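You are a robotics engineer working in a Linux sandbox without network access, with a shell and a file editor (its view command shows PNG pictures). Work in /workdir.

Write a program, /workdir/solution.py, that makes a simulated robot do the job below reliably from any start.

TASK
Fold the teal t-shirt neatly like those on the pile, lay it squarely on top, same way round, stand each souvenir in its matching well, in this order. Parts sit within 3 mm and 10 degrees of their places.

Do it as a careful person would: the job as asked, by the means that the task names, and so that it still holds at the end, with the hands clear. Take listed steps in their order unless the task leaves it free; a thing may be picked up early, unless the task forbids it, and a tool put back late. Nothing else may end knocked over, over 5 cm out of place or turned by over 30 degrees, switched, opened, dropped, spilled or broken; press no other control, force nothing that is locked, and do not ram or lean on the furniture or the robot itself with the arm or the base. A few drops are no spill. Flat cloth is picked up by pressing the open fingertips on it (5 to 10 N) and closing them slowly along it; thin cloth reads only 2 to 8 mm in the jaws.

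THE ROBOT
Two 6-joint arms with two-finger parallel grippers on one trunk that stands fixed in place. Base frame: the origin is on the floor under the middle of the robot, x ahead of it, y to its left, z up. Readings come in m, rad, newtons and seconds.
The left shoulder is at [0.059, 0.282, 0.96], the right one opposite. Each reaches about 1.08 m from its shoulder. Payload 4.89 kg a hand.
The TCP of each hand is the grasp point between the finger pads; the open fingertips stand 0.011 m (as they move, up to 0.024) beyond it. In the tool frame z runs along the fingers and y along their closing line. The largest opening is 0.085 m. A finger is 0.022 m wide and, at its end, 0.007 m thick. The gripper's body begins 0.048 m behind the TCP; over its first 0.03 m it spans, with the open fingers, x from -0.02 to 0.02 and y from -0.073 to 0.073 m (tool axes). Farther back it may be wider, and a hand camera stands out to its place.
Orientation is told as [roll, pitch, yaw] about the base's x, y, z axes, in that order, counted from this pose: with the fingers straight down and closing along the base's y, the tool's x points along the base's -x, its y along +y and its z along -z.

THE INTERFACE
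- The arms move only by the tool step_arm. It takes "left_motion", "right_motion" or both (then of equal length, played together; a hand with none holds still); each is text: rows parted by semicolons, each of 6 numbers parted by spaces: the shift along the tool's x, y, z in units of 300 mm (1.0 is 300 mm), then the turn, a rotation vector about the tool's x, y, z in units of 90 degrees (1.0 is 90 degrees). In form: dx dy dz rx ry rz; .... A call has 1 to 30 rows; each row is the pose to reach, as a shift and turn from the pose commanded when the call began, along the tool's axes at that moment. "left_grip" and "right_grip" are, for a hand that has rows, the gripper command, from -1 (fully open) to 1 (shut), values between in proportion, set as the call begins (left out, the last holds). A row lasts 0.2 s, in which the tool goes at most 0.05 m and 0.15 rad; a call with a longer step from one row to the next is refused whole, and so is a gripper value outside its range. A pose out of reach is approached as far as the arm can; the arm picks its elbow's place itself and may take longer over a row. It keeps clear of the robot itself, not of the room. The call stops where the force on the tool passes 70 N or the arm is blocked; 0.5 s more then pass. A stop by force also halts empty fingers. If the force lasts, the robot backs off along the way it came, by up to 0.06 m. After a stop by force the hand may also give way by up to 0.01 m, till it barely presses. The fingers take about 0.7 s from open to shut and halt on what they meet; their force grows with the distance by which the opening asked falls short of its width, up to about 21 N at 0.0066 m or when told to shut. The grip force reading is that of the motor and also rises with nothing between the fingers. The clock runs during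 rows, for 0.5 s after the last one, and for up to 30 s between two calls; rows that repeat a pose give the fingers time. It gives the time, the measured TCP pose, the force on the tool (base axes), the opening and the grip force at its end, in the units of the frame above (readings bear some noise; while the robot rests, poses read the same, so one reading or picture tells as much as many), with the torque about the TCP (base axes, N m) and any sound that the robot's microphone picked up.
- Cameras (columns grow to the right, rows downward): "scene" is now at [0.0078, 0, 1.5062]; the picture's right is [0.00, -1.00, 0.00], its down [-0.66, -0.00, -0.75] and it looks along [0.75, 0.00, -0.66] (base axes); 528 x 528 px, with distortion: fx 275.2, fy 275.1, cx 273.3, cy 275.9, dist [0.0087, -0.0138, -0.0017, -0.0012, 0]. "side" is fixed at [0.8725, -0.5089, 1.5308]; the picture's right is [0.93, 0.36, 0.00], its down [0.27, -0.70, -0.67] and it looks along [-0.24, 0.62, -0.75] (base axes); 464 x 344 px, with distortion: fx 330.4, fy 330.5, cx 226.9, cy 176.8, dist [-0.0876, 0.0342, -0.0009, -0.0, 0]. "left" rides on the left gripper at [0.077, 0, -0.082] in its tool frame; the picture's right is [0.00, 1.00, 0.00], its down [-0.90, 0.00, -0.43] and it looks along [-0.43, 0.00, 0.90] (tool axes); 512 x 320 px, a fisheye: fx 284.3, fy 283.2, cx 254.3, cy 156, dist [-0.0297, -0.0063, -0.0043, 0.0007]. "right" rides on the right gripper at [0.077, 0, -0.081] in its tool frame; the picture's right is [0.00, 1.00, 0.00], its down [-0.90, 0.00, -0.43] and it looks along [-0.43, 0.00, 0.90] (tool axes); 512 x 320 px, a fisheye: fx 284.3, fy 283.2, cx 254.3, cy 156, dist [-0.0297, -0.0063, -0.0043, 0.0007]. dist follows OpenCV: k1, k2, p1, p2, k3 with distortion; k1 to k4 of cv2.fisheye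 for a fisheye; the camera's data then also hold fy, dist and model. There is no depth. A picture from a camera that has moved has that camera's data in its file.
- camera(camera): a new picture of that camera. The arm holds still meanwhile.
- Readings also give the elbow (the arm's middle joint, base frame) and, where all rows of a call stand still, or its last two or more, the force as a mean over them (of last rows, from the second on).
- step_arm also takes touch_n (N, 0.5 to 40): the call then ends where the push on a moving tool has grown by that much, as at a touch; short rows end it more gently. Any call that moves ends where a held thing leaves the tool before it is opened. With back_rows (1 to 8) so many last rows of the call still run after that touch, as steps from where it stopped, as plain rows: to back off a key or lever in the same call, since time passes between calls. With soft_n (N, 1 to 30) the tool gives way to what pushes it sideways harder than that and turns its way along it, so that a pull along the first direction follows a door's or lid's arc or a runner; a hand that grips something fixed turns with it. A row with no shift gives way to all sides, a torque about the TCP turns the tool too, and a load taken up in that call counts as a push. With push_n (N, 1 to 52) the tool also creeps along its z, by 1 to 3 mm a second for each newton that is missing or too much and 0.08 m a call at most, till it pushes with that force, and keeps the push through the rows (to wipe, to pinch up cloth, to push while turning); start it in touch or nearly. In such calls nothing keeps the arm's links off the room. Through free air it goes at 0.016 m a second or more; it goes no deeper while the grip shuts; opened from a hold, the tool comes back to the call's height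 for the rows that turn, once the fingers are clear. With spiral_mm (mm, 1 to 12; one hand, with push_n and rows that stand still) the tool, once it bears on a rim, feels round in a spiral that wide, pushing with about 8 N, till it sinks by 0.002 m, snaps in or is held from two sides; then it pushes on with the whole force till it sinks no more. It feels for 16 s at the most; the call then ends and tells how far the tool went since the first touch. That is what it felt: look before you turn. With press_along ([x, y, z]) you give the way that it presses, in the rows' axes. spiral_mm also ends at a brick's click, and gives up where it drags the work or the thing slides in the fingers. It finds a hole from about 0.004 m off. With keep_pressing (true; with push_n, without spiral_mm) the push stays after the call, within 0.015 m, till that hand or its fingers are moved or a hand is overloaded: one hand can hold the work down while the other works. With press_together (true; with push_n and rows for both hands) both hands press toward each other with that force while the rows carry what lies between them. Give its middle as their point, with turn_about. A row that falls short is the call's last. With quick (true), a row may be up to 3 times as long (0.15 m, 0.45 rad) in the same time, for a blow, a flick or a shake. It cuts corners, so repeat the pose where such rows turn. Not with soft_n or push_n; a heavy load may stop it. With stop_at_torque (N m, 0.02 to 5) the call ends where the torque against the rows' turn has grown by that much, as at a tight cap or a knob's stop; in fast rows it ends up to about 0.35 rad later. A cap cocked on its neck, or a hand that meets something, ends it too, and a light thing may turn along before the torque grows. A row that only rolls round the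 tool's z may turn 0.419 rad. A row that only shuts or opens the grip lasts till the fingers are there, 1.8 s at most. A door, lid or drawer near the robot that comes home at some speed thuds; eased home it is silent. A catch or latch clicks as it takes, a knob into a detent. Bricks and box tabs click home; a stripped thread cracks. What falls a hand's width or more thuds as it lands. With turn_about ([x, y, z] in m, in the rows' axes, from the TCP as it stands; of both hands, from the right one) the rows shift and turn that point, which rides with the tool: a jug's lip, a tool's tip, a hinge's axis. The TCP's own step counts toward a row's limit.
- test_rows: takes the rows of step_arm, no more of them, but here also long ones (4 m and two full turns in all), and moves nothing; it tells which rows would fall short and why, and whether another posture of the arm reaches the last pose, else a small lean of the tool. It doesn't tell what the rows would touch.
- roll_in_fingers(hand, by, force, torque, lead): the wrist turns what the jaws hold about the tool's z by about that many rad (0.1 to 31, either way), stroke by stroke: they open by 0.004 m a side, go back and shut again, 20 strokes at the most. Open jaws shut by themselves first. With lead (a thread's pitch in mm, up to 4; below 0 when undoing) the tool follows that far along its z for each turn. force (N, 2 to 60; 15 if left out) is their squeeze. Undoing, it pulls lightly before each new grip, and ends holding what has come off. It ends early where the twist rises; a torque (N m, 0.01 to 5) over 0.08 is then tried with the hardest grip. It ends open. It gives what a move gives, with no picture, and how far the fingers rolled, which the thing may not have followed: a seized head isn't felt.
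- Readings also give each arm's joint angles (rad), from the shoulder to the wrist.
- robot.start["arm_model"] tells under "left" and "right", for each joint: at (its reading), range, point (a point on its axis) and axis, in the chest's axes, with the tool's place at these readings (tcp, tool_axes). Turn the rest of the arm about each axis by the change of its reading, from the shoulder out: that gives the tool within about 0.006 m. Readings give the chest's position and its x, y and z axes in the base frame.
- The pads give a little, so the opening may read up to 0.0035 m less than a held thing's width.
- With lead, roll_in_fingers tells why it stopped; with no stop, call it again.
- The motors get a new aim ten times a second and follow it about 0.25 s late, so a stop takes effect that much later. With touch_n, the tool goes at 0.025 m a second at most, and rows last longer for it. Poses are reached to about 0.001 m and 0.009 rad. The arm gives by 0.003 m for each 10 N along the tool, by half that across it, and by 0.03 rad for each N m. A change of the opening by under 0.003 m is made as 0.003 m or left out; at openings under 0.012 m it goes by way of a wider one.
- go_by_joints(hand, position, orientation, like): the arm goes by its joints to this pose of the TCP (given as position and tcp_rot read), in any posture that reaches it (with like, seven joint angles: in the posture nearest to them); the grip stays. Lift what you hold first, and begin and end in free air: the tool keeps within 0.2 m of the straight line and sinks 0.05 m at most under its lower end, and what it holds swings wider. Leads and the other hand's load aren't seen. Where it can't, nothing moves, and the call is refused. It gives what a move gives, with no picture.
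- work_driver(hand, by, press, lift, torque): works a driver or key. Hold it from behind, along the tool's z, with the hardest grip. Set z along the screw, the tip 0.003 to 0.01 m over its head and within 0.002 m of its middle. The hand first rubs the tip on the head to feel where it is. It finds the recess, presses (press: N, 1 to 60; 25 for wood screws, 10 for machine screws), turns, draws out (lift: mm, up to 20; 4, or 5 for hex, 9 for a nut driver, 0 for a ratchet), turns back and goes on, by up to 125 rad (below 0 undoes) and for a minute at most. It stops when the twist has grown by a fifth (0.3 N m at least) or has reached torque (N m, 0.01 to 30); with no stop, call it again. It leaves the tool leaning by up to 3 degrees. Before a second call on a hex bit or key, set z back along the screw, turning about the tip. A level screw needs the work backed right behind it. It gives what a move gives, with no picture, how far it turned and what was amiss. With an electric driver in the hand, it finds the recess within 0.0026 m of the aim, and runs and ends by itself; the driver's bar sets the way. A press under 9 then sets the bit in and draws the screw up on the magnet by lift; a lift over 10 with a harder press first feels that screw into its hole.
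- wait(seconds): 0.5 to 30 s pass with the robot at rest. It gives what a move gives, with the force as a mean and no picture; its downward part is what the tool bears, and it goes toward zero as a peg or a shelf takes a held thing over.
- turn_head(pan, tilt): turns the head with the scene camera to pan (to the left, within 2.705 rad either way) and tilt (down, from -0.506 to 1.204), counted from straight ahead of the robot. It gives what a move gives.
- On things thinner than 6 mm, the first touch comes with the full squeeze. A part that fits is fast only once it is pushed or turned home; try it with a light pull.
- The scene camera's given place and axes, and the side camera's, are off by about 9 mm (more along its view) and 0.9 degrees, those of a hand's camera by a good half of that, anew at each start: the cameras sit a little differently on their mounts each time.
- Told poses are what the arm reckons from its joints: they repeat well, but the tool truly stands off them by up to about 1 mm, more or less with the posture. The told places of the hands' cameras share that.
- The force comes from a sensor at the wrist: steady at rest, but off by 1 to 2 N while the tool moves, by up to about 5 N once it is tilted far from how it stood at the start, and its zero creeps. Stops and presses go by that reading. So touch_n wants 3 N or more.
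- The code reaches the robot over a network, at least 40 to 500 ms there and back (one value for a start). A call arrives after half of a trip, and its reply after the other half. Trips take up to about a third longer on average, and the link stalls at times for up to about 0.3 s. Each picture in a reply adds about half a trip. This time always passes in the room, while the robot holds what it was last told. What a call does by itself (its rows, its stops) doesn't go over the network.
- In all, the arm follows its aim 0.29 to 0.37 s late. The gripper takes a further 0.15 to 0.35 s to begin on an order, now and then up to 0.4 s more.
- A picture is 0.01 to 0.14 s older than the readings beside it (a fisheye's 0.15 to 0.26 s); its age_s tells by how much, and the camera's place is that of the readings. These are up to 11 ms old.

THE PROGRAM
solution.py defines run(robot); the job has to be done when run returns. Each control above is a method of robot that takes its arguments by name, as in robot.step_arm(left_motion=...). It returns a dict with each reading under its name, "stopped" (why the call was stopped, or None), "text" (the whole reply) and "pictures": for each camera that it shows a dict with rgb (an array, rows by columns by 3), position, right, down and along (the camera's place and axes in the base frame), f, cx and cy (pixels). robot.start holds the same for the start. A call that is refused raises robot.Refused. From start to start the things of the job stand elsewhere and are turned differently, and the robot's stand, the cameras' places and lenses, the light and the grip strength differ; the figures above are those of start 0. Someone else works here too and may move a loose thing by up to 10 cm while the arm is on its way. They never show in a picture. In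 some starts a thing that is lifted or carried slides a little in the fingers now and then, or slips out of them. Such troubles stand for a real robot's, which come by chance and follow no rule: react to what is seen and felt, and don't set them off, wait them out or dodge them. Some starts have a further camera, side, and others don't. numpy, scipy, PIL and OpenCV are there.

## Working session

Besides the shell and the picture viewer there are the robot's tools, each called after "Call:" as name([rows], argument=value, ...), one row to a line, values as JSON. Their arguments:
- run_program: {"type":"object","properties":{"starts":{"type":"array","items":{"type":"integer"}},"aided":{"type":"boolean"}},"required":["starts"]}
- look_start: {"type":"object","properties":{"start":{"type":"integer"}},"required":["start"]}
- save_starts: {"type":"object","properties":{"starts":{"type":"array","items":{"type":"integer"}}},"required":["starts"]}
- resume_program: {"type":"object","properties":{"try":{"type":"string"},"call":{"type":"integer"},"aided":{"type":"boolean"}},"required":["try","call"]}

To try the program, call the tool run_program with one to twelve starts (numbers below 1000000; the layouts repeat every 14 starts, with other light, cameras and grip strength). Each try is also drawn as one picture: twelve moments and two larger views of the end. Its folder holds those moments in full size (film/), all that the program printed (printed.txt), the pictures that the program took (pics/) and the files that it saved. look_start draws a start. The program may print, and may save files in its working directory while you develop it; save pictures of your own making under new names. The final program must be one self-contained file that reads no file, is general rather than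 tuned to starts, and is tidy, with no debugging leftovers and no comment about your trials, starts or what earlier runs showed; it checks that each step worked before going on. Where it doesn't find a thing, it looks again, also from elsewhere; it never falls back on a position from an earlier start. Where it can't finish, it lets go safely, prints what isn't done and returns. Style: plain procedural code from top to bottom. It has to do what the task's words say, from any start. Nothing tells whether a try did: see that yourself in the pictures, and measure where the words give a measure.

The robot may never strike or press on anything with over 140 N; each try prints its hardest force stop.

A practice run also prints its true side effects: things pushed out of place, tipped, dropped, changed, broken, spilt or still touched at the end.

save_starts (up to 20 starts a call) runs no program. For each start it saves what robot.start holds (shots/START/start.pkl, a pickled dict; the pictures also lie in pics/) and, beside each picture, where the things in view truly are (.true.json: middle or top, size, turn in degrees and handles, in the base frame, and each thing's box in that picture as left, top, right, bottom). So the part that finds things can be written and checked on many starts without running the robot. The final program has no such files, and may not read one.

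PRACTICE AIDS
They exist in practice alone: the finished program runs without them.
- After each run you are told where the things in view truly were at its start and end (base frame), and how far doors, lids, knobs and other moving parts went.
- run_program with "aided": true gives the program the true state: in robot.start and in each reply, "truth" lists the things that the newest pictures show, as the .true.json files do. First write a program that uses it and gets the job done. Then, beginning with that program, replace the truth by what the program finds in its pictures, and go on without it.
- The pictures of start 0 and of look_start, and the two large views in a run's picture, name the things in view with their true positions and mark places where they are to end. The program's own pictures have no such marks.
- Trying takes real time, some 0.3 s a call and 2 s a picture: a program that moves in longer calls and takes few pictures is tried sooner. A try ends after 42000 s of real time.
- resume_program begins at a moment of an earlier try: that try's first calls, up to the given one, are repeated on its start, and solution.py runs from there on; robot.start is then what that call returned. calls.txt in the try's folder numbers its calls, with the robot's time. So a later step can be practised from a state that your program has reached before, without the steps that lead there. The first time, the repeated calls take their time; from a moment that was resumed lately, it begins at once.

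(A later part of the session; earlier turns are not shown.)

```bash
cd /workdir && cat src/a_base.py src/b_vision.py
```

```text
"""Fold the teal t-shirt, lay it on the pile and stand the souvenirs in their wells.

The middle of the table is cleared first. The shirt is opened out by its corners, laid face down
and folded with both hands. The pile is slid within reach of both hands for the packet, then pile
and stand go back where they were and the souvenirs are set into their wells.
"""
from itertools import product

import cv2
import numpy as np
from scipy.ndimage import binary_fill_holes
from scipy.spatial.transform import Rotation

HANDS = ('left', 'right')
OTHER = {'left': 'right', 'right': 'left'}
SIDE = {'left': 1, 'right': -1}
AHEAD, LEFT, UP = np.eye(3)
FINGERS_DOWN = np.diag([-1.0, 1.0, -1.0])
WIDE = 0.085
TABLE = 0.74

state = {}


class Setback(Exception):
    """A step did not work out."""


# ---------------------------------------------------------------- geometry

def vec(*values):
    return np.array(values, float)


def unit(v):
    return np.asarray(v, float) / max(np.linalg.norm(v), 1e-12)


def dist(a, b):
    """Distance as seen from above."""
    return float(np.hypot(a[0] - b[0], a[1] - b[1]))


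def level(p, z):
    return vec(p[0], p[1], z)


def heading(angle):
    return vec(np.cos(angle), np.sin(angle), 0)


def bearing(v):
    return float(np.arctan2(v[1], v[0]))


def wrap(angle, period=2 * np.pi):
    return (angle + period / 2) % period - period / 2


def spin(rotvec):
    return Rotation.from_rotvec(np.asarray(rotvec, float)).as_matrix()


def angle_between(a, b):
    return Rotation.from_matrix(a.T @ b).magnitude()


def down(yaw=0.0, tilt=0.0, roll=0.0):
    """Tool axes with the fingers down, tilted toward the heading `yaw` and closing across it."""
    return Rotation.from_euler('xyz', [roll, -tilt, yaw]).as_matrix() @ FINGERS_DOWN


def blend(a, b, share):
    turn = Rotation.from_matrix(a[1].T @ b[1]).as_rotvec()
    return a[0] + (b[0] - a[0]) * share, a[1] @ spin(turn * share)


def tip_depth(opening):
    """How far the fingertips stand beyond the TCP."""
    return np.sqrt(0.0572 ** 2 - (opening / 2 - 0.0054) ** 2) - 0.0328


def tips_at(point, axes, opening=0.0):
    """The tool pose that puts the fingertips at a point."""
    return np.asarray(point, float) - axes[:, 2] * tip_depth(opening), axes


# ---------------------------------------------------------------- reach

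def arm_base(hand):
    return vec(0.06, 0.42 * SIDE[hand], 0.96)


def outward(hand, p):
    return bearing(np.asarray(p) - arm_base(hand))


def posture(hand, p, axes):
    """Stretch of the two long links, the three wrist angles and the height of the forearm's end, with the elbow up."""
    s, z = -SIDE[hand], axes[:, 2]
    wrist = np.asarray(p) - 0.242 * z - arm_base(hand)
    swing = bearing(wrist) - np.arcsin(np.clip(s * 0.134 / np.hypot(wrist[0], wrist[1]), -1, 1))
    u, v = heading(swing), heading(swing + np.pi / 2)
    link = unit(np.cross(z, v))
    x, y = (wrist - 0.1 * link) @ u, wrist[2] - 0.1 * link[2]
    stretch = np.hypot(x, y)
    elbow = np.arccos(np.clip((stretch ** 2 - 0.425 ** 2 - 0.392 ** 2) / (2 * 0.425 * 0.392), -1, 1))
    shoulder = np.arctan2(x, y) - np.arctan2(0.392 * np.sin(elbow), 0.425 + 0.392 * np.cos(elbow))
    pitch = shoulder + elbow + np.arctan2(link[2], link @ u)
    roll = s * np.arctan2(np.cross(link, -axes[:, 0]) @ z, link @ -axes[:, 0])
    return stretch, pitch, np.arccos(np.clip(s * z @ v, -1, 1)), roll, y + arm_base(hand)[2]


def reachable(hand, p, axes, limit=0.806):
    stretch, pitch, bend, roll, forearm = posture(hand, p, axes)
    joints_allow = -1.05 < pitch < 4.65 and 0.3 < bend < 2.84 and abs(roll) < 2.95
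    return 0.2 < stretch < limit and joints_allow and forearm > TABLE + 0.11


def raised(hand, pose, z):
    """The pose lifted toward the height z as far as the arm reaches."""
    for height in np.arange(z, pose[0][2], -0.01):
        if posture(hand, level(pose[0], height), pose[1])[0] < 0.809:
            return level(pose[0], height), pose[1]
    return pose


def least_tilt(hand, tip, yaw, rise=0.04):
    """The least tilt toward the heading `yaw` with which the fingertips reach a place, or None."""
    for tilt in np.arange(0, 0.8, 0.04):
        if reachable(hand, *tips_at(tip + UP * rise, down(yaw, tilt))):
            return tilt
    return None


# ---------------------------------------------------------------- motion

def call(control, **arguments):
    reply = getattr(state['robot'], control)(**arguments)
    if 'left_position' in reply:
        state['reading'] = reply
    return reply


def measured(hand):
    roll, pitch, yaw = state['reading'][hand + '_tcp_rot']
    return np.array(state['reading'][hand + '_position']), down(yaw, -pitch, roll)


def opening(hand):
    return state['reading'][hand + '_grip_width']


def force(hand):
    return np.array(state['reading'][hand + '_force'])


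def aim(hand):
    """The pose that the hand was last sent to."""
    return state['aim'][hand]


def play(paths, grips=None, **options):
    """One call of step_arm through the given poses. Tells whether it ran to its end."""
    for hand, path in paths.items():
        origin, axes = aim(hand)
        rows = [np.r_[axes.T @ (p - origin) / 0.3, Rotation.from_matrix(axes.T @ r).as_rotvec() / (np.pi / 2)]
                for p, r in path]
        options[hand + '_motion'] = ';'.join(' '.join('%.5f' % value for value in row) for row in rows)
        if grips and hand in grips:
            options[hand + '_grip'] = float(np.clip(1 - 2 * grips[hand] / WIDE, -1, 1))
    reply = call('step_arm', **options)
    done = not reply['stopped'] and 'out of reach' not in reply['text']
    for hand, path in paths.items():
        kept = done and 'push_n' not in options and np.linalg.norm(measured(hand)[0] - path[-1][0]) < 0.02
        state['aim'][hand] = path[-1] if kept else measured(hand)
    check_reply(reply, paths, done)  #D
    return done


def move(ways, speed=0.2, turn=0.7, grips=None, settle=0, **options):
    """Move hands together through poses (hand -> pose or list of poses), in m/s and rad/s."""
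    ways = {hand: way if isinstance(way, list) else [way] for hand, way in ways.items()}
    paths = {hand: [aim(hand)] for hand in ways}
    for goals in zip(*ways.values()):
        legs = [(paths[hand][-1], goal) for hand, goal in zip(ways, goals)]
        seconds = max(max(np.linalg.norm(b[0] - a[0]) / speed, angle_between(a[1], b[1]) / turn) for a, b in legs)
        rows = int(np.ceil(seconds / 0.2 - 1e-4))
        for hand, (a, b) in zip(ways, legs):
            paths[hand] += [blend(a, b, (k + 1) / rows) for k in range(rows)]
    paths = {hand: (path[1:] or path) + path[-1:] * settle for hand, path in paths.items()}
    if speed > 0.24 or turn > 0.74:
        options['quick'] = True
    for first in range(0, len(next(iter(paths.values()))), 30):
        if not play({hand: path[first:first + 30] for hand, path in paths.items()}, grips, **options):
            return False
        grips = None
    return True


def grip(grips, rows=3):
    return play({hand: [aim(hand)] * rows for hand in grips}, grips)


def travel(goals, height=0.86, grips=None, speed=0.35, settle=0):
    """Take hands to poses by going up, across and down, never rolling a wrist through its stop."""
    ways = {}
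    for hand, goal in goals.items():
        start, end = raised(hand, aim(hand), height), raised(hand, goal, height)
        middle = blend(start, end, 0.5)
        rolls = [posture(hand, *blend(start, end, s))[3] for s in np.linspace(0, 1, 12)]
        if np.abs(np.diff(rolls)).max() > 2.0:
            middle = middle[0], middle[1] @ spin(UP * np.pi)
        ways[hand] = [start, within_reach(hand, middle), end, goal]
    done = move(ways, speed, 1.3, grips, settle)
    if settle:
        # At rest in free air the reading is the commanded pose; this drops what presses and stops have left over.
        for hand in goals: log('drift', hand, (measured(hand)[0] - aim(hand)[0]) * 1000, angle_between(measured(hand)[1], aim(hand)[1])) if np.linalg.norm(measured(hand)[0] - aim(hand)[0]) > 0.0015 else 0  #D
        state['aim'].update({hand: measured(hand) for hand in goals})
    return done


def within_reach(hand, pose):
    """The pose drawn back toward the arm's base until the arm reaches it."""
    p, axes = pose
    while posture(hand, p, axes)[0] > 0.81 and dist(p, arm_base(hand)) > 0.5:
        p = p - heading(outward(hand, p)) * 0.01
    return p, axes


def rest_pose(hand):
    return vec(0.55, 0.42 * SIDE[hand], 1.03), down()


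# ---------------------------------------------------------------- cameras

def photo(camera):
    """A new picture, with a hand camera's place corrected and the colours prepared."""
    picture = dict(call('camera', camera=camera)['pictures'][camera])
    keep(camera, picture)  #D
    return prepared(camera, picture, measured(camera) if camera in HANDS else None)


def prepared(camera, picture, tool):
    picture['axes'] = np.c_[picture['right'], picture['down'], picture['along']]
    picture['tool'] = tool
    if camera in state['mount']:
        picture = remounted(picture, state['mount'][camera])
    logs = np.log(cv2.GaussianBlur(picture['rgb'].astype(np.float32), (0, 0), 0.8) + 6)
    red, blue, light = logs[..., 0] - logs[..., 1], logs[..., 2] - logs[..., 1], logs[..., 1]
    table = (blue < -0.3) & (blue > -0.85) & (red > -0.05) & (red < 0.3) & (light > 4.2)
    if table.sum() > 3000 or camera not in state['table_colour']:
        state['table_colour'][camera] = [np.median(channel[table]) for channel in (red, blue, light)]
    picture['red'], picture['blue'], picture['light'] = (
        channel - base for channel, base in zip((red, blue, light), state['table_colour'][camera]))
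    return picture


def remounted(picture, error):
    """The picture's data with the camera shifted and turned on its hand."""
    tool = picture['tool'][1]
    return dict(picture, position=picture['position'] + tool @ error[:3], axes=spin(tool @ error[3:]) @ picture['axes'])


def project(picture, points):
    """Pixels of points."""
    x, y, z = np.moveaxis((np.asarray(points, float) - picture['position']) @ picture['axes'], -1, 0)
    k = picture['dist']
    if picture['model'] == 'fisheye':
        r = np.maximum(np.hypot(x, y), 1e-9)
        t = np.minimum(np.arctan2(r, z), 1.5)
        scale = t * np.polyval([k[3], k[2], k[1], k[0], 1], t * t) / r
        u, v = x * scale, y * scale
    else:
        x, y = x / np.maximum(z, 1e-3), y / np.maximum(z, 1e-3)
        r2 = np.minimum(x * x + y * y, 3.0)
        scale = np.polyval([k[4], k[1], k[0], 1], r2)
        u = x * scale + 2 * k[2] * x * y + k[3] * (r2 + 2 * x * x)
        v = y * scale + k[2] * (r2 + 2 * y * y) + 2 * k[3] * x * y
    return np.stack([picture['f'] * u + picture['cx'], picture['fy'] * v + picture['cy']], -1)


def rays(picture, pixels):
    """Directions of view of pixels."""
    pixels = np.asarray(pixels, float).reshape(-1, 2)
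    flat = (pixels - [picture['cx'], picture['cy']]) / [picture['f'], picture['fy']]
    k = np.asarray(picture['dist'], float)
    if picture['model'] == 'fisheye':
        t = r = np.maximum(np.linalg.norm(flat, axis=1), 1e-9)
        for _ in range(8):
            t = r / np.polyval([k[3], k[2], k[1], k[0], 1], t * t)
        local = np.c_[flat * (np.sin(t) / r)[:, None], np.cos(t)]
    else:
        local = np.c_[cv2.undistortPoints(flat[:, None], np.eye(3), k)[:, 0], np.ones(len(flat))]
        local /= np.linalg.norm(local, axis=1)[:, None]
    return local @ picture['axes'].T


def on_level(picture, pixels, z):
    """Where the pixels' rays meet the level plane at the height z."""
    d = rays(picture, pixels)
    return picture['position'] + d * ((z - picture['position'][2]) / np.minimum(d[:, 2], -1e-3))[:, None]


def sample(image, pixels, outside=0.0):
    """Image values at an array of pixel places."""
    flat = pixels.reshape(-1, pixels.shape[-2], 2).astype(np.float32)
    values = cv2.remap(image.astype(np.float32), flat, None, cv2.INTER_LINEAR, borderValue=outside)
    return values.reshape(pixels.shape[:-1])


def blobs(mask, least):
    """The connected patches of a mask, largest first."""
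    count, labels, stats, _ = cv2.connectedComponentsWithStats(mask.astype(np.uint8), connectivity=4)
    order = sorted(range(1, count), key=lambda i: -stats[i, 4])
    return [labels == i for i in order if stats[i, 4] >= least]


def morph(mask, operation, size):
    kernel = cv2.getStructuringElement(cv2.MORPH_ELLIPSE, (size, size))
    return cv2.morphologyEx(mask.astype(np.uint8), operation, kernel) > 0


def at_border(mask):
    return mask[[0, -1]].any() or mask[:, [0, -1]].any()


def pixels_of(mask):
    return np.argwhere(mask)[:, ::-1].astype(float)


def solve(misses, start, guess, spread, tolerance, rounds=4):
    """Robust least squares: parameters near `guess` (by `spread`) that make the misses small."""
    values = np.array(start, float)
    for _ in range(rounds):
        miss = misses(values)
        slopes = np.stack([(misses(values + step) - miss) * 100 for step in np.diag(spread) / 100], axis=1)
        weighted = slopes.T / (1 + (miss / tolerance) ** 2)
        values -= spread * np.linalg.solve(weighted @ slopes + np.eye(len(values)),
                                           weighted @ miss + (values - guess) / spread)
    return values


def normals_of(points, onward):
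    """Unit normals in the picture, to the left of the way from `points` to `onward`."""
    along = (onward - points) / np.linalg.norm(onward - points, axis=1)[:, None]
    return along[:, ::-1] * [1, -1]


def edge_fit(image, outline, start, guess, spread, reaches, least):
    """Move an outline onto the image's edges.

    outline(values) gives pixels on the edges and pixels a little onward, with the light side to the left.
    Returns the values and, for each point of the outline, whether it lies on an edge.
    """
    values = start
    for reach in reaches:
        points, onward = outline(values)
        normals = normals_of(points, onward)
        steps = np.arange(-reach - 1, reach + 1.01, 0.25)
        profile = sample(image, points[:, None] + normals[:, None] * steps[:, None], np.nan)
        slope, steps = np.nan_to_num(profile[:, 8:] - profile[:, :-8]), steps[4:-4]
        weight = np.maximum(slope - 0.6 * slope.max(axis=1, keepdims=True), 0)
        weight *= np.abs(steps - steps[slope.argmax(axis=1), None]) < 2.5
        edges = points + normals * (weight @ steps / np.maximum(weight.sum(axis=1), 1e-9))[:, None]
        seen = slope.max(axis=1) > least

        def misses(trial):
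            return ((outline(trial)[0] - edges) * normals).sum(axis=1) * seen

        values = solve(misses, values, guess, spread, 0.4 * reach)
    return values, seen & (np.abs(misses(values)) < 1.2)


def finger_edges(gap):
    """Points on the fingertips' outline as the hand camera sees it, and points a little onward, in tool axes."""
    tip, x0, x1, points, onward = tip_depth(gap) + 0.0012, 0.0081, -0.0119, [], []
    for s in (-1, 1):
        inner, outer = s * (gap / 2 + 0.0003), s * (gap / 2 + 0.008)
        edges = [((x1, inner, tip - 0.028), (x1, inner, tip - 0.005), 8),
                 ((x1 + 0.003, inner, tip), (x0 - 0.003, inner, tip), 8),
                 ((x0, inner + s * 0.0015, tip), (x0, outer - s * 0.0015, tip), 12),
                 ((x0, outer, tip - 0.002), (x0, outer, tip - 0.008), 4)]
        for a, b, count in edges:
            points.append(np.linspace(a, b, count))
            onward.append(points[-1] + s * unit(np.subtract(b, a)) * 0.001)
    return np.vstack(points), np.vstack(onward)


def mount_error(picture, gap):
    """How the hand camera sits off its told place, from where it sees its own fingertips."""
    p, axes = picture['tool']
    points, onward = (p + local @ axes.T for local in finger_edges(gap))
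    image = cv2.GaussianBlur(picture['rgb'][..., 0].astype(np.float32), (0, 0), 0.6)

    def outline(error):
        moved = remounted(picture, error)
        return project(moved, points), project(moved, onward)

    guess, spread = np.zeros(6), vec(0.004, 0.004, 0.004, 0.004, 0.004, 0.004)
    told, side = outline(guess)[0], 2 * normals_of(*outline(guess))
    shifts = np.mgrid[-40:41, -32:33].reshape(2, -1).T[:, None]
    contrast = np.minimum(sample(image, told + side + shifts) - sample(image, told - side + shifts), 70)
    best = contrast.reshape(len(shifts), 2, -1).sum(axis=2).argmax(axis=0)
    found = told + np.repeat(shifts[best, 0], len(told) // 2, axis=0)
    start = solve(lambda error: (outline(error)[0] - found).ravel() / 4, guess, guess, spread, 50)
    return edge_fit(image, outline, start, guess, spread, (5, 3, 2), 15)
```

```bash
cd /workdir && cat src/c_things.py src/e_pile.py
```

```text
# ---------------------------------------------------------------- the stand and the souvenirs

def block(x, y, *heights):
    return [(a * x / 2, b * y / 2, z) for z in heights for a in (-1, 1) for b in (-1, 1)]


def turned(*rings):
    return [(r * np.cos(a), r * np.sin(a), z) for r, z in rings for a in np.arange(16) * np.pi / 8]


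STAND_SIZE, STAND_TOP, WELL_DEPTH = (0.096, 0.144), TABLE + 0.014, 0.006
UPRIGHT = np.eye(3)

# shape: corners of the hull, from the middle of the foot. widths: across x and y, or one for a round part.
# grip: height of the fingertips. well, hole: middle and size in the stand. falls: how it lies when toppled.
SOUVENIRS = {
    'house': dict(shape=block(0.036, 0.024, 0, 0.0225) + block(0.036, 0, 0.036), widths=(0.036, 0.024), grip=0.012,
                  well=(0, 0), hole=(0.0372, 0.0255), falls=[(1.571, 0, 0), (0, 1.571, 0)]),
    'cube': dict(shape=block(0.023, 0.023, 0, 0.025) + block(0.025, 0.025, 0.001, 0.024), widths=(0.025, 0.025),
                 grip=0.012, well=(0.0237, 0.0446), hole=(0.0265, 0.0265), falls=[]),
    'vase': dict(shape=turned((0.0097, 0), (0.013, 0.024), (0.0092, 0.046)), widths=(0.026,), grip=0.012,
                 well=(0.0237, -0.0446), hole=(0.0213,), falls=[(1.42, 0, 0), (3.1416, 0, 0)]),
    'pawn': dict(shape=turned((0.0135, 0), (0.0135, 0.005), (0.0105, 0.037), (0.006, 0.0405), (0, 0.044)),
                 widths=(0.020,), grip=0.024, well=(-0.0217, 0.0446), hole=(0.0295,), falls=[(1.68, 0, 0)]),
    'tower': dict(shape=block(0.016, 0.016, 0, 0.040) + block(0, 0, 0.054), widths=(0.016, 0.016), grip=0.022,
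                  well=(-0.0217, -0.0446), hole=(0.0175, 0.0175), falls=[(1.571, 0, 0)]),
}


def placed(points, where, z):
    """Points of a thing's own frame with the thing at (x, y, yaw) and the height z."""
    return np.asarray(points, float) @ spin(UP * where[2]).T + level(where, z)


def well_rims(names):
    """Points round the rims of these souvenirs' wells, and points a little onward, in the stand's frame."""
    points, onward = [], []
    for part in (SOUVENIRS[name] for name in names):
        for k in range(16):
            angle = k * np.pi / 8 if len(part['hole']) == 1 else k // 4 * np.pi / 2
            out, along = heading(angle), heading(angle - np.pi / 2)
            if len(part['hole']) == 1:
                point = out * part['hole'][0] / 2
            else:
                point = (out + along * (k % 4 - 1.5) * 0.45) * vec(*part['hole'], 0) / 2
            points.append(point + vec(*part['well'], 0))
            onward.append(points[-1] + along * 0.001)
    return np.array(points), np.array(onward)


def top_view(picture, image, box, step, z):
    """An image as it lies on the level plane z, and the places of the cells. box is (x0, x1, y0, y1)."""
    xs, ys = np.arange(box[0], box[1], step), np.arange(box[2], box[3], step)
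    places = np.stack(np.broadcast_arrays(xs[:, None], ys[None], z), -1)
    return sample(image, project(picture, places)), places


def fit_stand(picture, guess):
    """The stand's (x, y, yaw) near a guess, by the rims of its empty wells, and the names of the wells that fit."""
    def rims(names):
        points = well_rims(names)
        return lambda where: [project(picture, placed(p, where, STAND_TOP)) for p in points]

    names = [name for name in SOUVENIRS if name not in state['seated']]
    outline, points = rims(names), well_rims(names)[0]
    side = 1.5 * normals_of(*outline(guess))
    turns = (-0.08, -0.04, 0, 0.04, 0.08) if len(names) > 2 else (0,)
    trials = guess + np.array(list(product(np.arange(-7, 8) * 0.0016, np.arange(-7, 8) * 0.0016, turns)))
    pixels = project(picture, np.array([placed(points, where, STAND_TOP) for where in trials]))
    contrast = np.clip(sample(picture['light'], pixels + side) - sample(picture['light'], pixels - side), -0.15, 0.15)
    where = trials[contrast.sum(axis=1).argmax()]
    for least in (0.6, 0.75):
        if names:
            where, on_edge = edge_fit(picture['light'], rims(names), where, vec(*where[:2], where[2] if names[1:] else guess[2]),
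                                      vec(0.005, 0.005, 0.01), (3, 2, 1.5), 0.04)
            names = [name for name, share in zip(names, on_edge.reshape(-1, 16).mean(axis=1)) if share >= least]
    return where, names


def find_stand(picture):
    """The stand's (x, y, yaw), or None."""
    wood = (picture['red'] > 0.06) & (picture['red'] < 0.27) & (np.abs(picture['blue'] - 0.05) < 0.2)
    view, places = top_view(picture, wood & (picture['light'] > -0.8), (0.55, 1.25, -0.4, 0.7), 0.002, STAND_TOP)
    fits = []
    for patch in blobs(morph(morph(view > 0.5, cv2.MORPH_OPEN, 3), cv2.MORPH_CLOSE, 9), 1200)[:3]:
        middle, size, angle = cv2.minAreaRect(places[patch][:, :2].astype(np.float32))
        if 0.12 < max(size) < 0.19:
            yaw = np.radians(angle) + (np.pi / 2 if size[0] > size[1] else 0)
            fits += [fit_stand(picture, vec(*middle, yaw + flip)) for flip in (0, np.pi)]
    where, wells = max(fits, key=lambda fit: len(fit[1]), default=(None, []))
    return where if len(wells) >= max(4 - len(state['seated']), 1) else None


def own_fingers(picture):
    """Where a hand camera sees its own fingers, with a margin."""
    dark = morph((picture['light'] < -0.85) & (np.abs(picture['red']) < 0.3), cv2.MORPH_OPEN, 3)
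    fingers = sum((patch for patch in blobs(dark, 500) if patch[-1].any()), np.zeros(dark.shape)) > 0
    return morph(fingers, cv2.MORPH_DILATE, 7)


def teal(picture):
    """Where the picture shows the shirts' colour."""
    r, g, b = cv2.split(cv2.GaussianBlur(picture['rgb'].astype(np.float32), (0, 0), 0.7))
    return (r < 0.72 * g - 1) & (r < 0.66 * b + 3) & (b > 0.72 * g) & (picture['blue'] < 0.62 - 0.1 * picture['red']) & (g > 14)


def masks_of(picture, name):
    """Where the picture shows a souvenir's colour; for the white pawn at several levels, to part it from glare."""
    red, blue, light = picture['red'], picture['blue'], picture['light']
    purple = (blue > 0.3) & (red > 0.03) & (red < 0.12 + 0.4 * blue)
    yellow = (blue < -0.2) & (red > 0.0) & (red < 0.2 - 0.15 * blue)
    if name == 'cube':
        return [yellow]
    if name == 'tower':
        return [purple & ~own_fingers(picture)]
    if name == 'pawn':
        grey = (red < 0.03) & (red > -0.22) & (light > -0.6) & ~morph(own_fingers(picture), cv2.MORPH_DILATE, 7)
        return [grey & (blue > least) for least in (0.15, 0.2, 0.24, 0.28, 0.32)]
    house = morph((red + 0.3 * blue > 0.8) & ~purple, cv2.MORPH_OPEN, 5)
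    vase = morph((red > 0.42) & (blue < -0.3) & (red < 0.8) & ~yellow, cv2.MORPH_OPEN, 5)
    far = [cv2.distanceTransform((~core).astype(np.uint8), cv2.DIST_L2, 3) for core in (house, vase)]
    mine, other = far if name == 'house' else far[::-1]
    return [(red > 0.27) & ~purple & ~yellow & (mine < other) & (mine < 45)]


def fit_silhouette(picture, patch, shape, z, yaws):
    """(misfit in m, (x, y, yaw)) of a convex shape on the level z whose silhouette is the patch."""
    ways = np.array([heading(a)[:2] for a in np.arange(24) * np.pi / 12]).T
    pixels = pixels_of(patch)
    reach = (pixels @ ways).max(axis=0)
    middle = on_level(picture, pixels.mean(axis=0), z + np.mean(shape, axis=0)[2])[0]

    def misses(values):
        return (project(picture, placed(shape, values, z + 0.0014)) @ ways).max(axis=0) + values[3] - reach

    fits = []
    for yaw in yaws:
        guess = vec(middle[0], middle[1], yaw, -0.6)
        values = solve(misses, guess, guess, vec(0.02, 0.02, 1.0, 0.25), max(1.5, np.sqrt(len(pixels)) / 30), 5)
        misfit = np.sqrt(np.mean(misses(values) ** 2) + 0.25 * (values[3] - guess[3]) ** 2)
        fits.append((misfit * np.linalg.norm(middle - picture['position']) / picture['f'], tuple(values[:3])))
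    return min(fits)


def resting(name, rest):
    """A souvenir's hull as it rests in the attitude `rest`, and how far that lifts the middle of its foot."""
    shape = np.array(SOUVENIRS[name]['shape']) @ rest.T
    return shape - UP * shape[:, 2].min(), -shape[:, 2].min()


def patches_of(picture, name):
    """The patches in a picture that have a souvenir's colour and about its size."""
    cloth = teal(picture)
    for patch in (p for mask in masks_of(picture, name) for p in blobs(morph(mask, cv2.MORPH_OPEN, 3), 50)[:20]):
        spot = on_level(picture, pixels_of(patch).mean(axis=0), TABLE + 0.02)[0]
        area = patch.sum() * (np.linalg.norm(spot - picture['position']) / picture['f']) ** 2
        if 0.5 < spot[0] < 1.25 and 0.00018 < area < 0.003 and not at_border(patch):
            rim = morph(patch, cv2.MORPH_DILATE, 15) & ~morph(patch, cv2.MORPH_DILATE, 7)
            paler = np.median(picture['blue'][patch]) - np.median(picture['blue'][rim])
            if cloth[rim].mean() < 0.8 and (name != 'pawn' or paler > 0.13):
                yield patch


def floor_under(picture, patch):
    """The height of what a thing in the picture stands on: the stand or the table."""
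    if 'stand' not in state:
        return TABLE
    spot = on_level(picture, pixels_of(patch).mean(axis=0), STAND_TOP + 0.015)[0]
    inside = np.abs((spot - level(state['stand'], 0)) @ spin(UP * state['stand'][2]))[:2] < np.array(STAND_SIZE) / 2
    return STAND_TOP if inside.all() else TABLE


def frame_of(name, spot):
    """Origin and axes of a souvenir at a spot."""
    return level(spot['where'], spot['floor'] + resting(name, spot['rest'])[1]), spin(UP * spot['where'][2]) @ spot['rest']


def vase_doubt(picture, patch, spot):
    """How much speaks against the vase being this way round: its mouth is hollow and its neck slimmer than its foot."""
    origin, axes = frame_of('vase', spot)
    axis, view = axes[:, 2], unit(picture['position'] - origin - axes[:, 2] * 0.023)
    if abs(axis[2]) > 0.9:
        rings = origin + np.array(turned(*[(r, 0.046 * (axis[2] > 0)) for r in (0.003, 0.007, 0.008)])) @ axes.T
        middle, *lip = sample(np.log(picture['rgb'][..., 0] + 6.0), project(picture, rings)).reshape(3, -1).mean(axis=1)
        return 0.0007 * (spot['misfit'] < 0.001 and (max(lip) - middle > 0.1) != (axis[2] > 0))
    across = np.linspace(-0.014, 0.014, 57)[:, None] * unit(np.cross(view, axis))
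    foot, neck = (sample(patch, project(picture, origin + axis * z + across)).sum() * 0.0005 for z in (0.006, 0.04))
    if abs(axis @ view) < 0.45 and abs(neck - foot) > 0.001:
        return 0.0007 * (neck > foot)
    return 0.0007 * ('vase' in state and axis @ frame_of('vase', state['vase'])[1][:, 2] < -0.3)


def find_souvenir(picture, name):
    """A souvenir, upright or toppled: dict of where (x, y, yaw), rest, floor and misfit; or None."""
    part, fits = SOUVENIRS[name], []
    period = np.pi if name == 'house' else np.pi / 2 if len(part['widths']) == 2 else 0.1
    was_upright = name not in state or state[name]['rest'] is UPRIGHT
    for patch in patches_of(picture, name):
        floor = floor_under(picture, patch)
        for rest in [UPRIGHT] + [spin(fall) for fall in part['falls']]:
            for yaw in np.arange(0, period, np.pi / 6) if abs(rest[2, 2]) > 0.9 else np.arange(8) * np.pi / 4:
                misfit, where = fit_silhouette(picture, patch, resting(name, rest)[0], floor, [yaw])
                fit = dict(where=vec(*where), rest=rest, floor=floor, misfit=misfit + 0.0003 * ((rest is UPRIGHT) != was_upright))
                fit['misfit'] += vase_doubt(picture, patch, fit) if name == 'vase' else 0
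                fits.append(fit)
            if was_upright and min(fit['misfit'] for fit in fits) < 0.0005:
                break
    best, may_lean = min(fits, key=lambda fit: fit['misfit'], default=None), name in state and state[name]['floor'] > TABLE
    return best if best and best['misfit'] < (0.004 if may_lean else 0.0022) else None


def well_of(name):
    """(x, y, yaw) of a souvenir's well."""
    stand = state['stand']
    return vec(*placed(vec(*SOUVENIRS[name]['well'], 0), stand, 0)[:2], stand[2])


def looks_seated(picture, name):
    """Whether the picture shows the souvenir standing upright in its well."""
    well, shape = well_of(name), np.maximum(SOUVENIRS[name]['shape'], (-1, -1, WELL_DEPTH))
    fits = [fit_silhouette(picture, patch, shape, STAND_TOP - WELL_DEPTH, [well[2]]) for patch in patches_of(picture, name)]
    log('seated?', name, [(round(1000 * m, 2), round(1000 * dist(w, well), 1)) for m, w in fits])  #D
    most = 0.0014 if len(SOUVENIRS[name]['widths']) == 1 else 0.0007
    return any(misfit < most and dist(where, well) < 0.005 for misfit, where in fits)


def table_edges(picture):
    """The table's near edge (x) and its left end (y)."""
    bare = (np.abs(picture['red']) < 0.09) & (np.abs(picture['blue']) < 0.2) & (picture['light'] > -0.8)
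    view, places = top_view(picture, bare, (0.4, 1.0, -0.3, 0.8), 0.003, TABLE)
    top = blobs(morph(view > 0.5, cv2.MORPH_OPEN, 5), 100)[0]
    near = [places[top[:, j], j, 0].min() for j in range(top.shape[1]) if top[:, j].any() and abs(places[0, j, 1]) < 0.3]
    left = [places[i, top[i], 1].max() for i in range(top.shape[0]) if top[i].any() and 0.62 < places[i, 0, 0] < 0.9]
    return np.median(near), np.percentile(left, 60)



# ---------------------------------------------------------------- the pile

# A folded shirt from its fold to its collar and across. The pile's yaw is the way that the collars point.
FOLDED, PILE_TOP = (0.244, 0.215), TABLE + 0.041
FOLDED_OUTLINE = ((0.108, 0), (0.108, 0.087), (0.083, 0.102), (0, 0.103), (-0.102, 0.092), (-0.112, 0))


def find_pile(picture):
    """The pile's (x, y, yaw) or None, and whether all of it is in view. The print shows on top, toward the fold."""
    cloth, top = teal(picture), state['top']
    if top == PILE_TOP:
        cloth[cloth] = on_level(picture, pixels_of(cloth), TABLE + 0.015)[:, 1] < state['border']
    shape = [(x, side * y, z) for x, y in FOLDED_OUTLINE for side in (-1, 1) for z in (0.02, top - TABLE - 0.01)]
    along, across = np.mgrid[-0.08:0.08:0.003, -0.07:0.07:0.003]
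    for patch in blobs(morph(cloth, cv2.MORPH_OPEN, 5), 2500)[:3]:
        misfit, where = fit_silhouette(picture, patch, shape, TABLE, np.arange(8) * np.pi / 4)
        printed = 1 - sample(cloth, project(picture, placed(np.stack([along, across, 0 * along], -1), where, top - 0.01)))
        log('pile fit', misfit, vec(*where), printed.mean(), at_border(patch))  #D
        if 'home' in state and misfit < (0.0055 if top == PILE_TOP else 0.02):
            yaw = state['pile'][2] + wrap(where[2] - state['pile'][2], np.pi / 2)
        elif misfit < 0.0055 and printed.mean() > 0.05:
            quarters = np.round(bearing([(printed * along).sum(), (printed * across).sum()]) / (np.pi / 2))
            yaw = wrap(where[2] + (quarters + 2) * np.pi / 2)
        else:
            continue
        return vec(*fit_silhouette(picture, patch, shape, TABLE, [yaw])[1]), not at_border(patch)
    return None, False


def view_of_pile(place):
    """A picture from the right hand, high above a place."""
    view = looking_at('right', level(place, state['top']), 0.4, aside=0.38)
    travel({'left': rest_pose('left'), 'right': view}, 0.95, {'right': WIDE}, settle=2)
    return photo('right')


def look_at_pile():
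    """Measure the pile from above its last known place, or else look for it along the table."""
    for place in (state.get('pile', (0.82, -0.6)), (0.75, -0.7), (0.8, -0.35), (0.9, -0.6)):
        for _ in range(3):
            where, whole = find_pile(view_of_pile(place))
            if where is None:
                break
            state['pile'] = where
            compare('pile')  #D
            if whole and dist(where, place) < 0.07:
                return where
            place = where
    raise Setback('cannot find the pile')


def plan_shove(goal, face):
    """A push on one side of the pile along an arc toward the goal: the pile's way, the tool's and the opening; or None.

    Two fingertips bear on the lowest shirt, off the middle by as much as the arc's slant and turn ask for.
    For more reach they come closer together and the tool leans over sideways.
    """
    here, half = state['pile'], FOLDED[face % 2] / 2 - 0.011
    turn, facing = wrap(goal[2] - here[2]), here[2] + face * np.pi / 2
    off = wrap(bearing(goal - here) - facing - turn / 2)
    slant = np.clip(off, -0.45, 0.45)
    length = max(dist(here, goal) * np.cos(off - slant) / np.sinc(turn / 2 / np.pi), 0.2 * abs(turn), 0.005)
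    aside = -half * np.tan(slant) - 0.0077 * turn / length
    way = np.cumsum([here] + [(heading(facing + slant + turn * (k + 0.5) / 6) * length + UP * turn) / 6 for k in range(6)], axis=0)
    for (gap, roll), side, lean, flip in product(((WIDE, 0), (0.06, 0.07), (0.04, 0.13), (0.025, 0.22), (0.014, 0.35)),
                                                 (1, -1), (0.35, 0.25, 0.15), (0, np.pi)):
        poses = []
        for k, back in [(0, 0.03)] + [(k, 0) for k in range(7)]:
            ahead = heading(facing + turn * k / 6)
            tip = (level(way[k], TABLE + 0.0025 + 0.011 * np.sin(lean) + roll * (gap / 2 + 0.007))
                   - ahead * (half + back + 0.011) + np.cross(UP, ahead) * np.clip(aside, gap / 2 - 0.098, 0.098 - gap / 2))
            poses.append(tips_at(tip, spin(ahead * roll * side) @ down(bearing(ahead) + flip, lean * np.cos(flip)), gap))
        if all(reachable('right', *pose, 0.808) for pose in poses) and np.ptp([posture('right', *pose)[3] for pose in poses]) < 3:
            return way, poses, gap
    return None


def shove_pile(goals):
    """Push the pile toward the easiest of these (x, y, yaw) and measure it again."""
    here, plans = state['pile'], []
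    for (rank, goal), face in product(enumerate(goals), range(4)):
        plan = plan_shove(goal, face) if (goal - here) @ heading(goal[2] + face * np.pi / 2) > -0.01 else None
        if plan and dist(plan[0][-1], goal) < 0.75 * dist(here, goal) + 0.2 * abs(wrap(goal[2] - here[2])):
            plans.append((dist(plan[0][-1], goal) - 0.2 * plan[2] + 0.0005 * rank, len(plans), plan))
    if not plans:
        raise Setback('cannot reach the pile')
    make_way('right')
    way, poses, gap = min(plans)[2]
    steps = 6 if gap > 0.05 else sum(dist(here, place) < 0.09 for place in way[:-1])
    log('shove', here, 'end', way[-1], 'gap', gap, 'steps', steps)  #D
    travel({'right': tipped('right', poses[0][0] + poses[0][1][:, 2] * tip_depth(0) + UP * 0.09, poses[0][1])}, 0.87, {'right': gap})
    if move({'right': poses[0]}, 0.05, touch_n=10) and move({'right': poses[1:steps + 2]}, 0.1, 0.4):
        state['pile'] = way[steps]
    log('shoved', force('right'))  #D
    move({'right': (aim('right')[0] + unit(poses[steps][0] - poses[steps + 1][0]) * 0.02, aim('right')[1])})
    move({'right': tipped('right', tips('right') + UP * 0.09, aim('right')[1])})
    look_at_pile()
    log('shove error', state['pile'] - way[steps], [(t['centre'], t['yaw']) for t in DEV['last'] if 'folded' in t['name']])  #D


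def return_pile():
    """Push the pile back to where it was."""
    look_at_pile()
    for _ in range(7):
        if dist(state['pile'], state['home']) < 0.02 and abs(wrap(state['pile'][2] - state['home'][2])) < 0.17:
            return
        shove_pile([state['home']])
    raise Setback('the pile is not back in its place')
```

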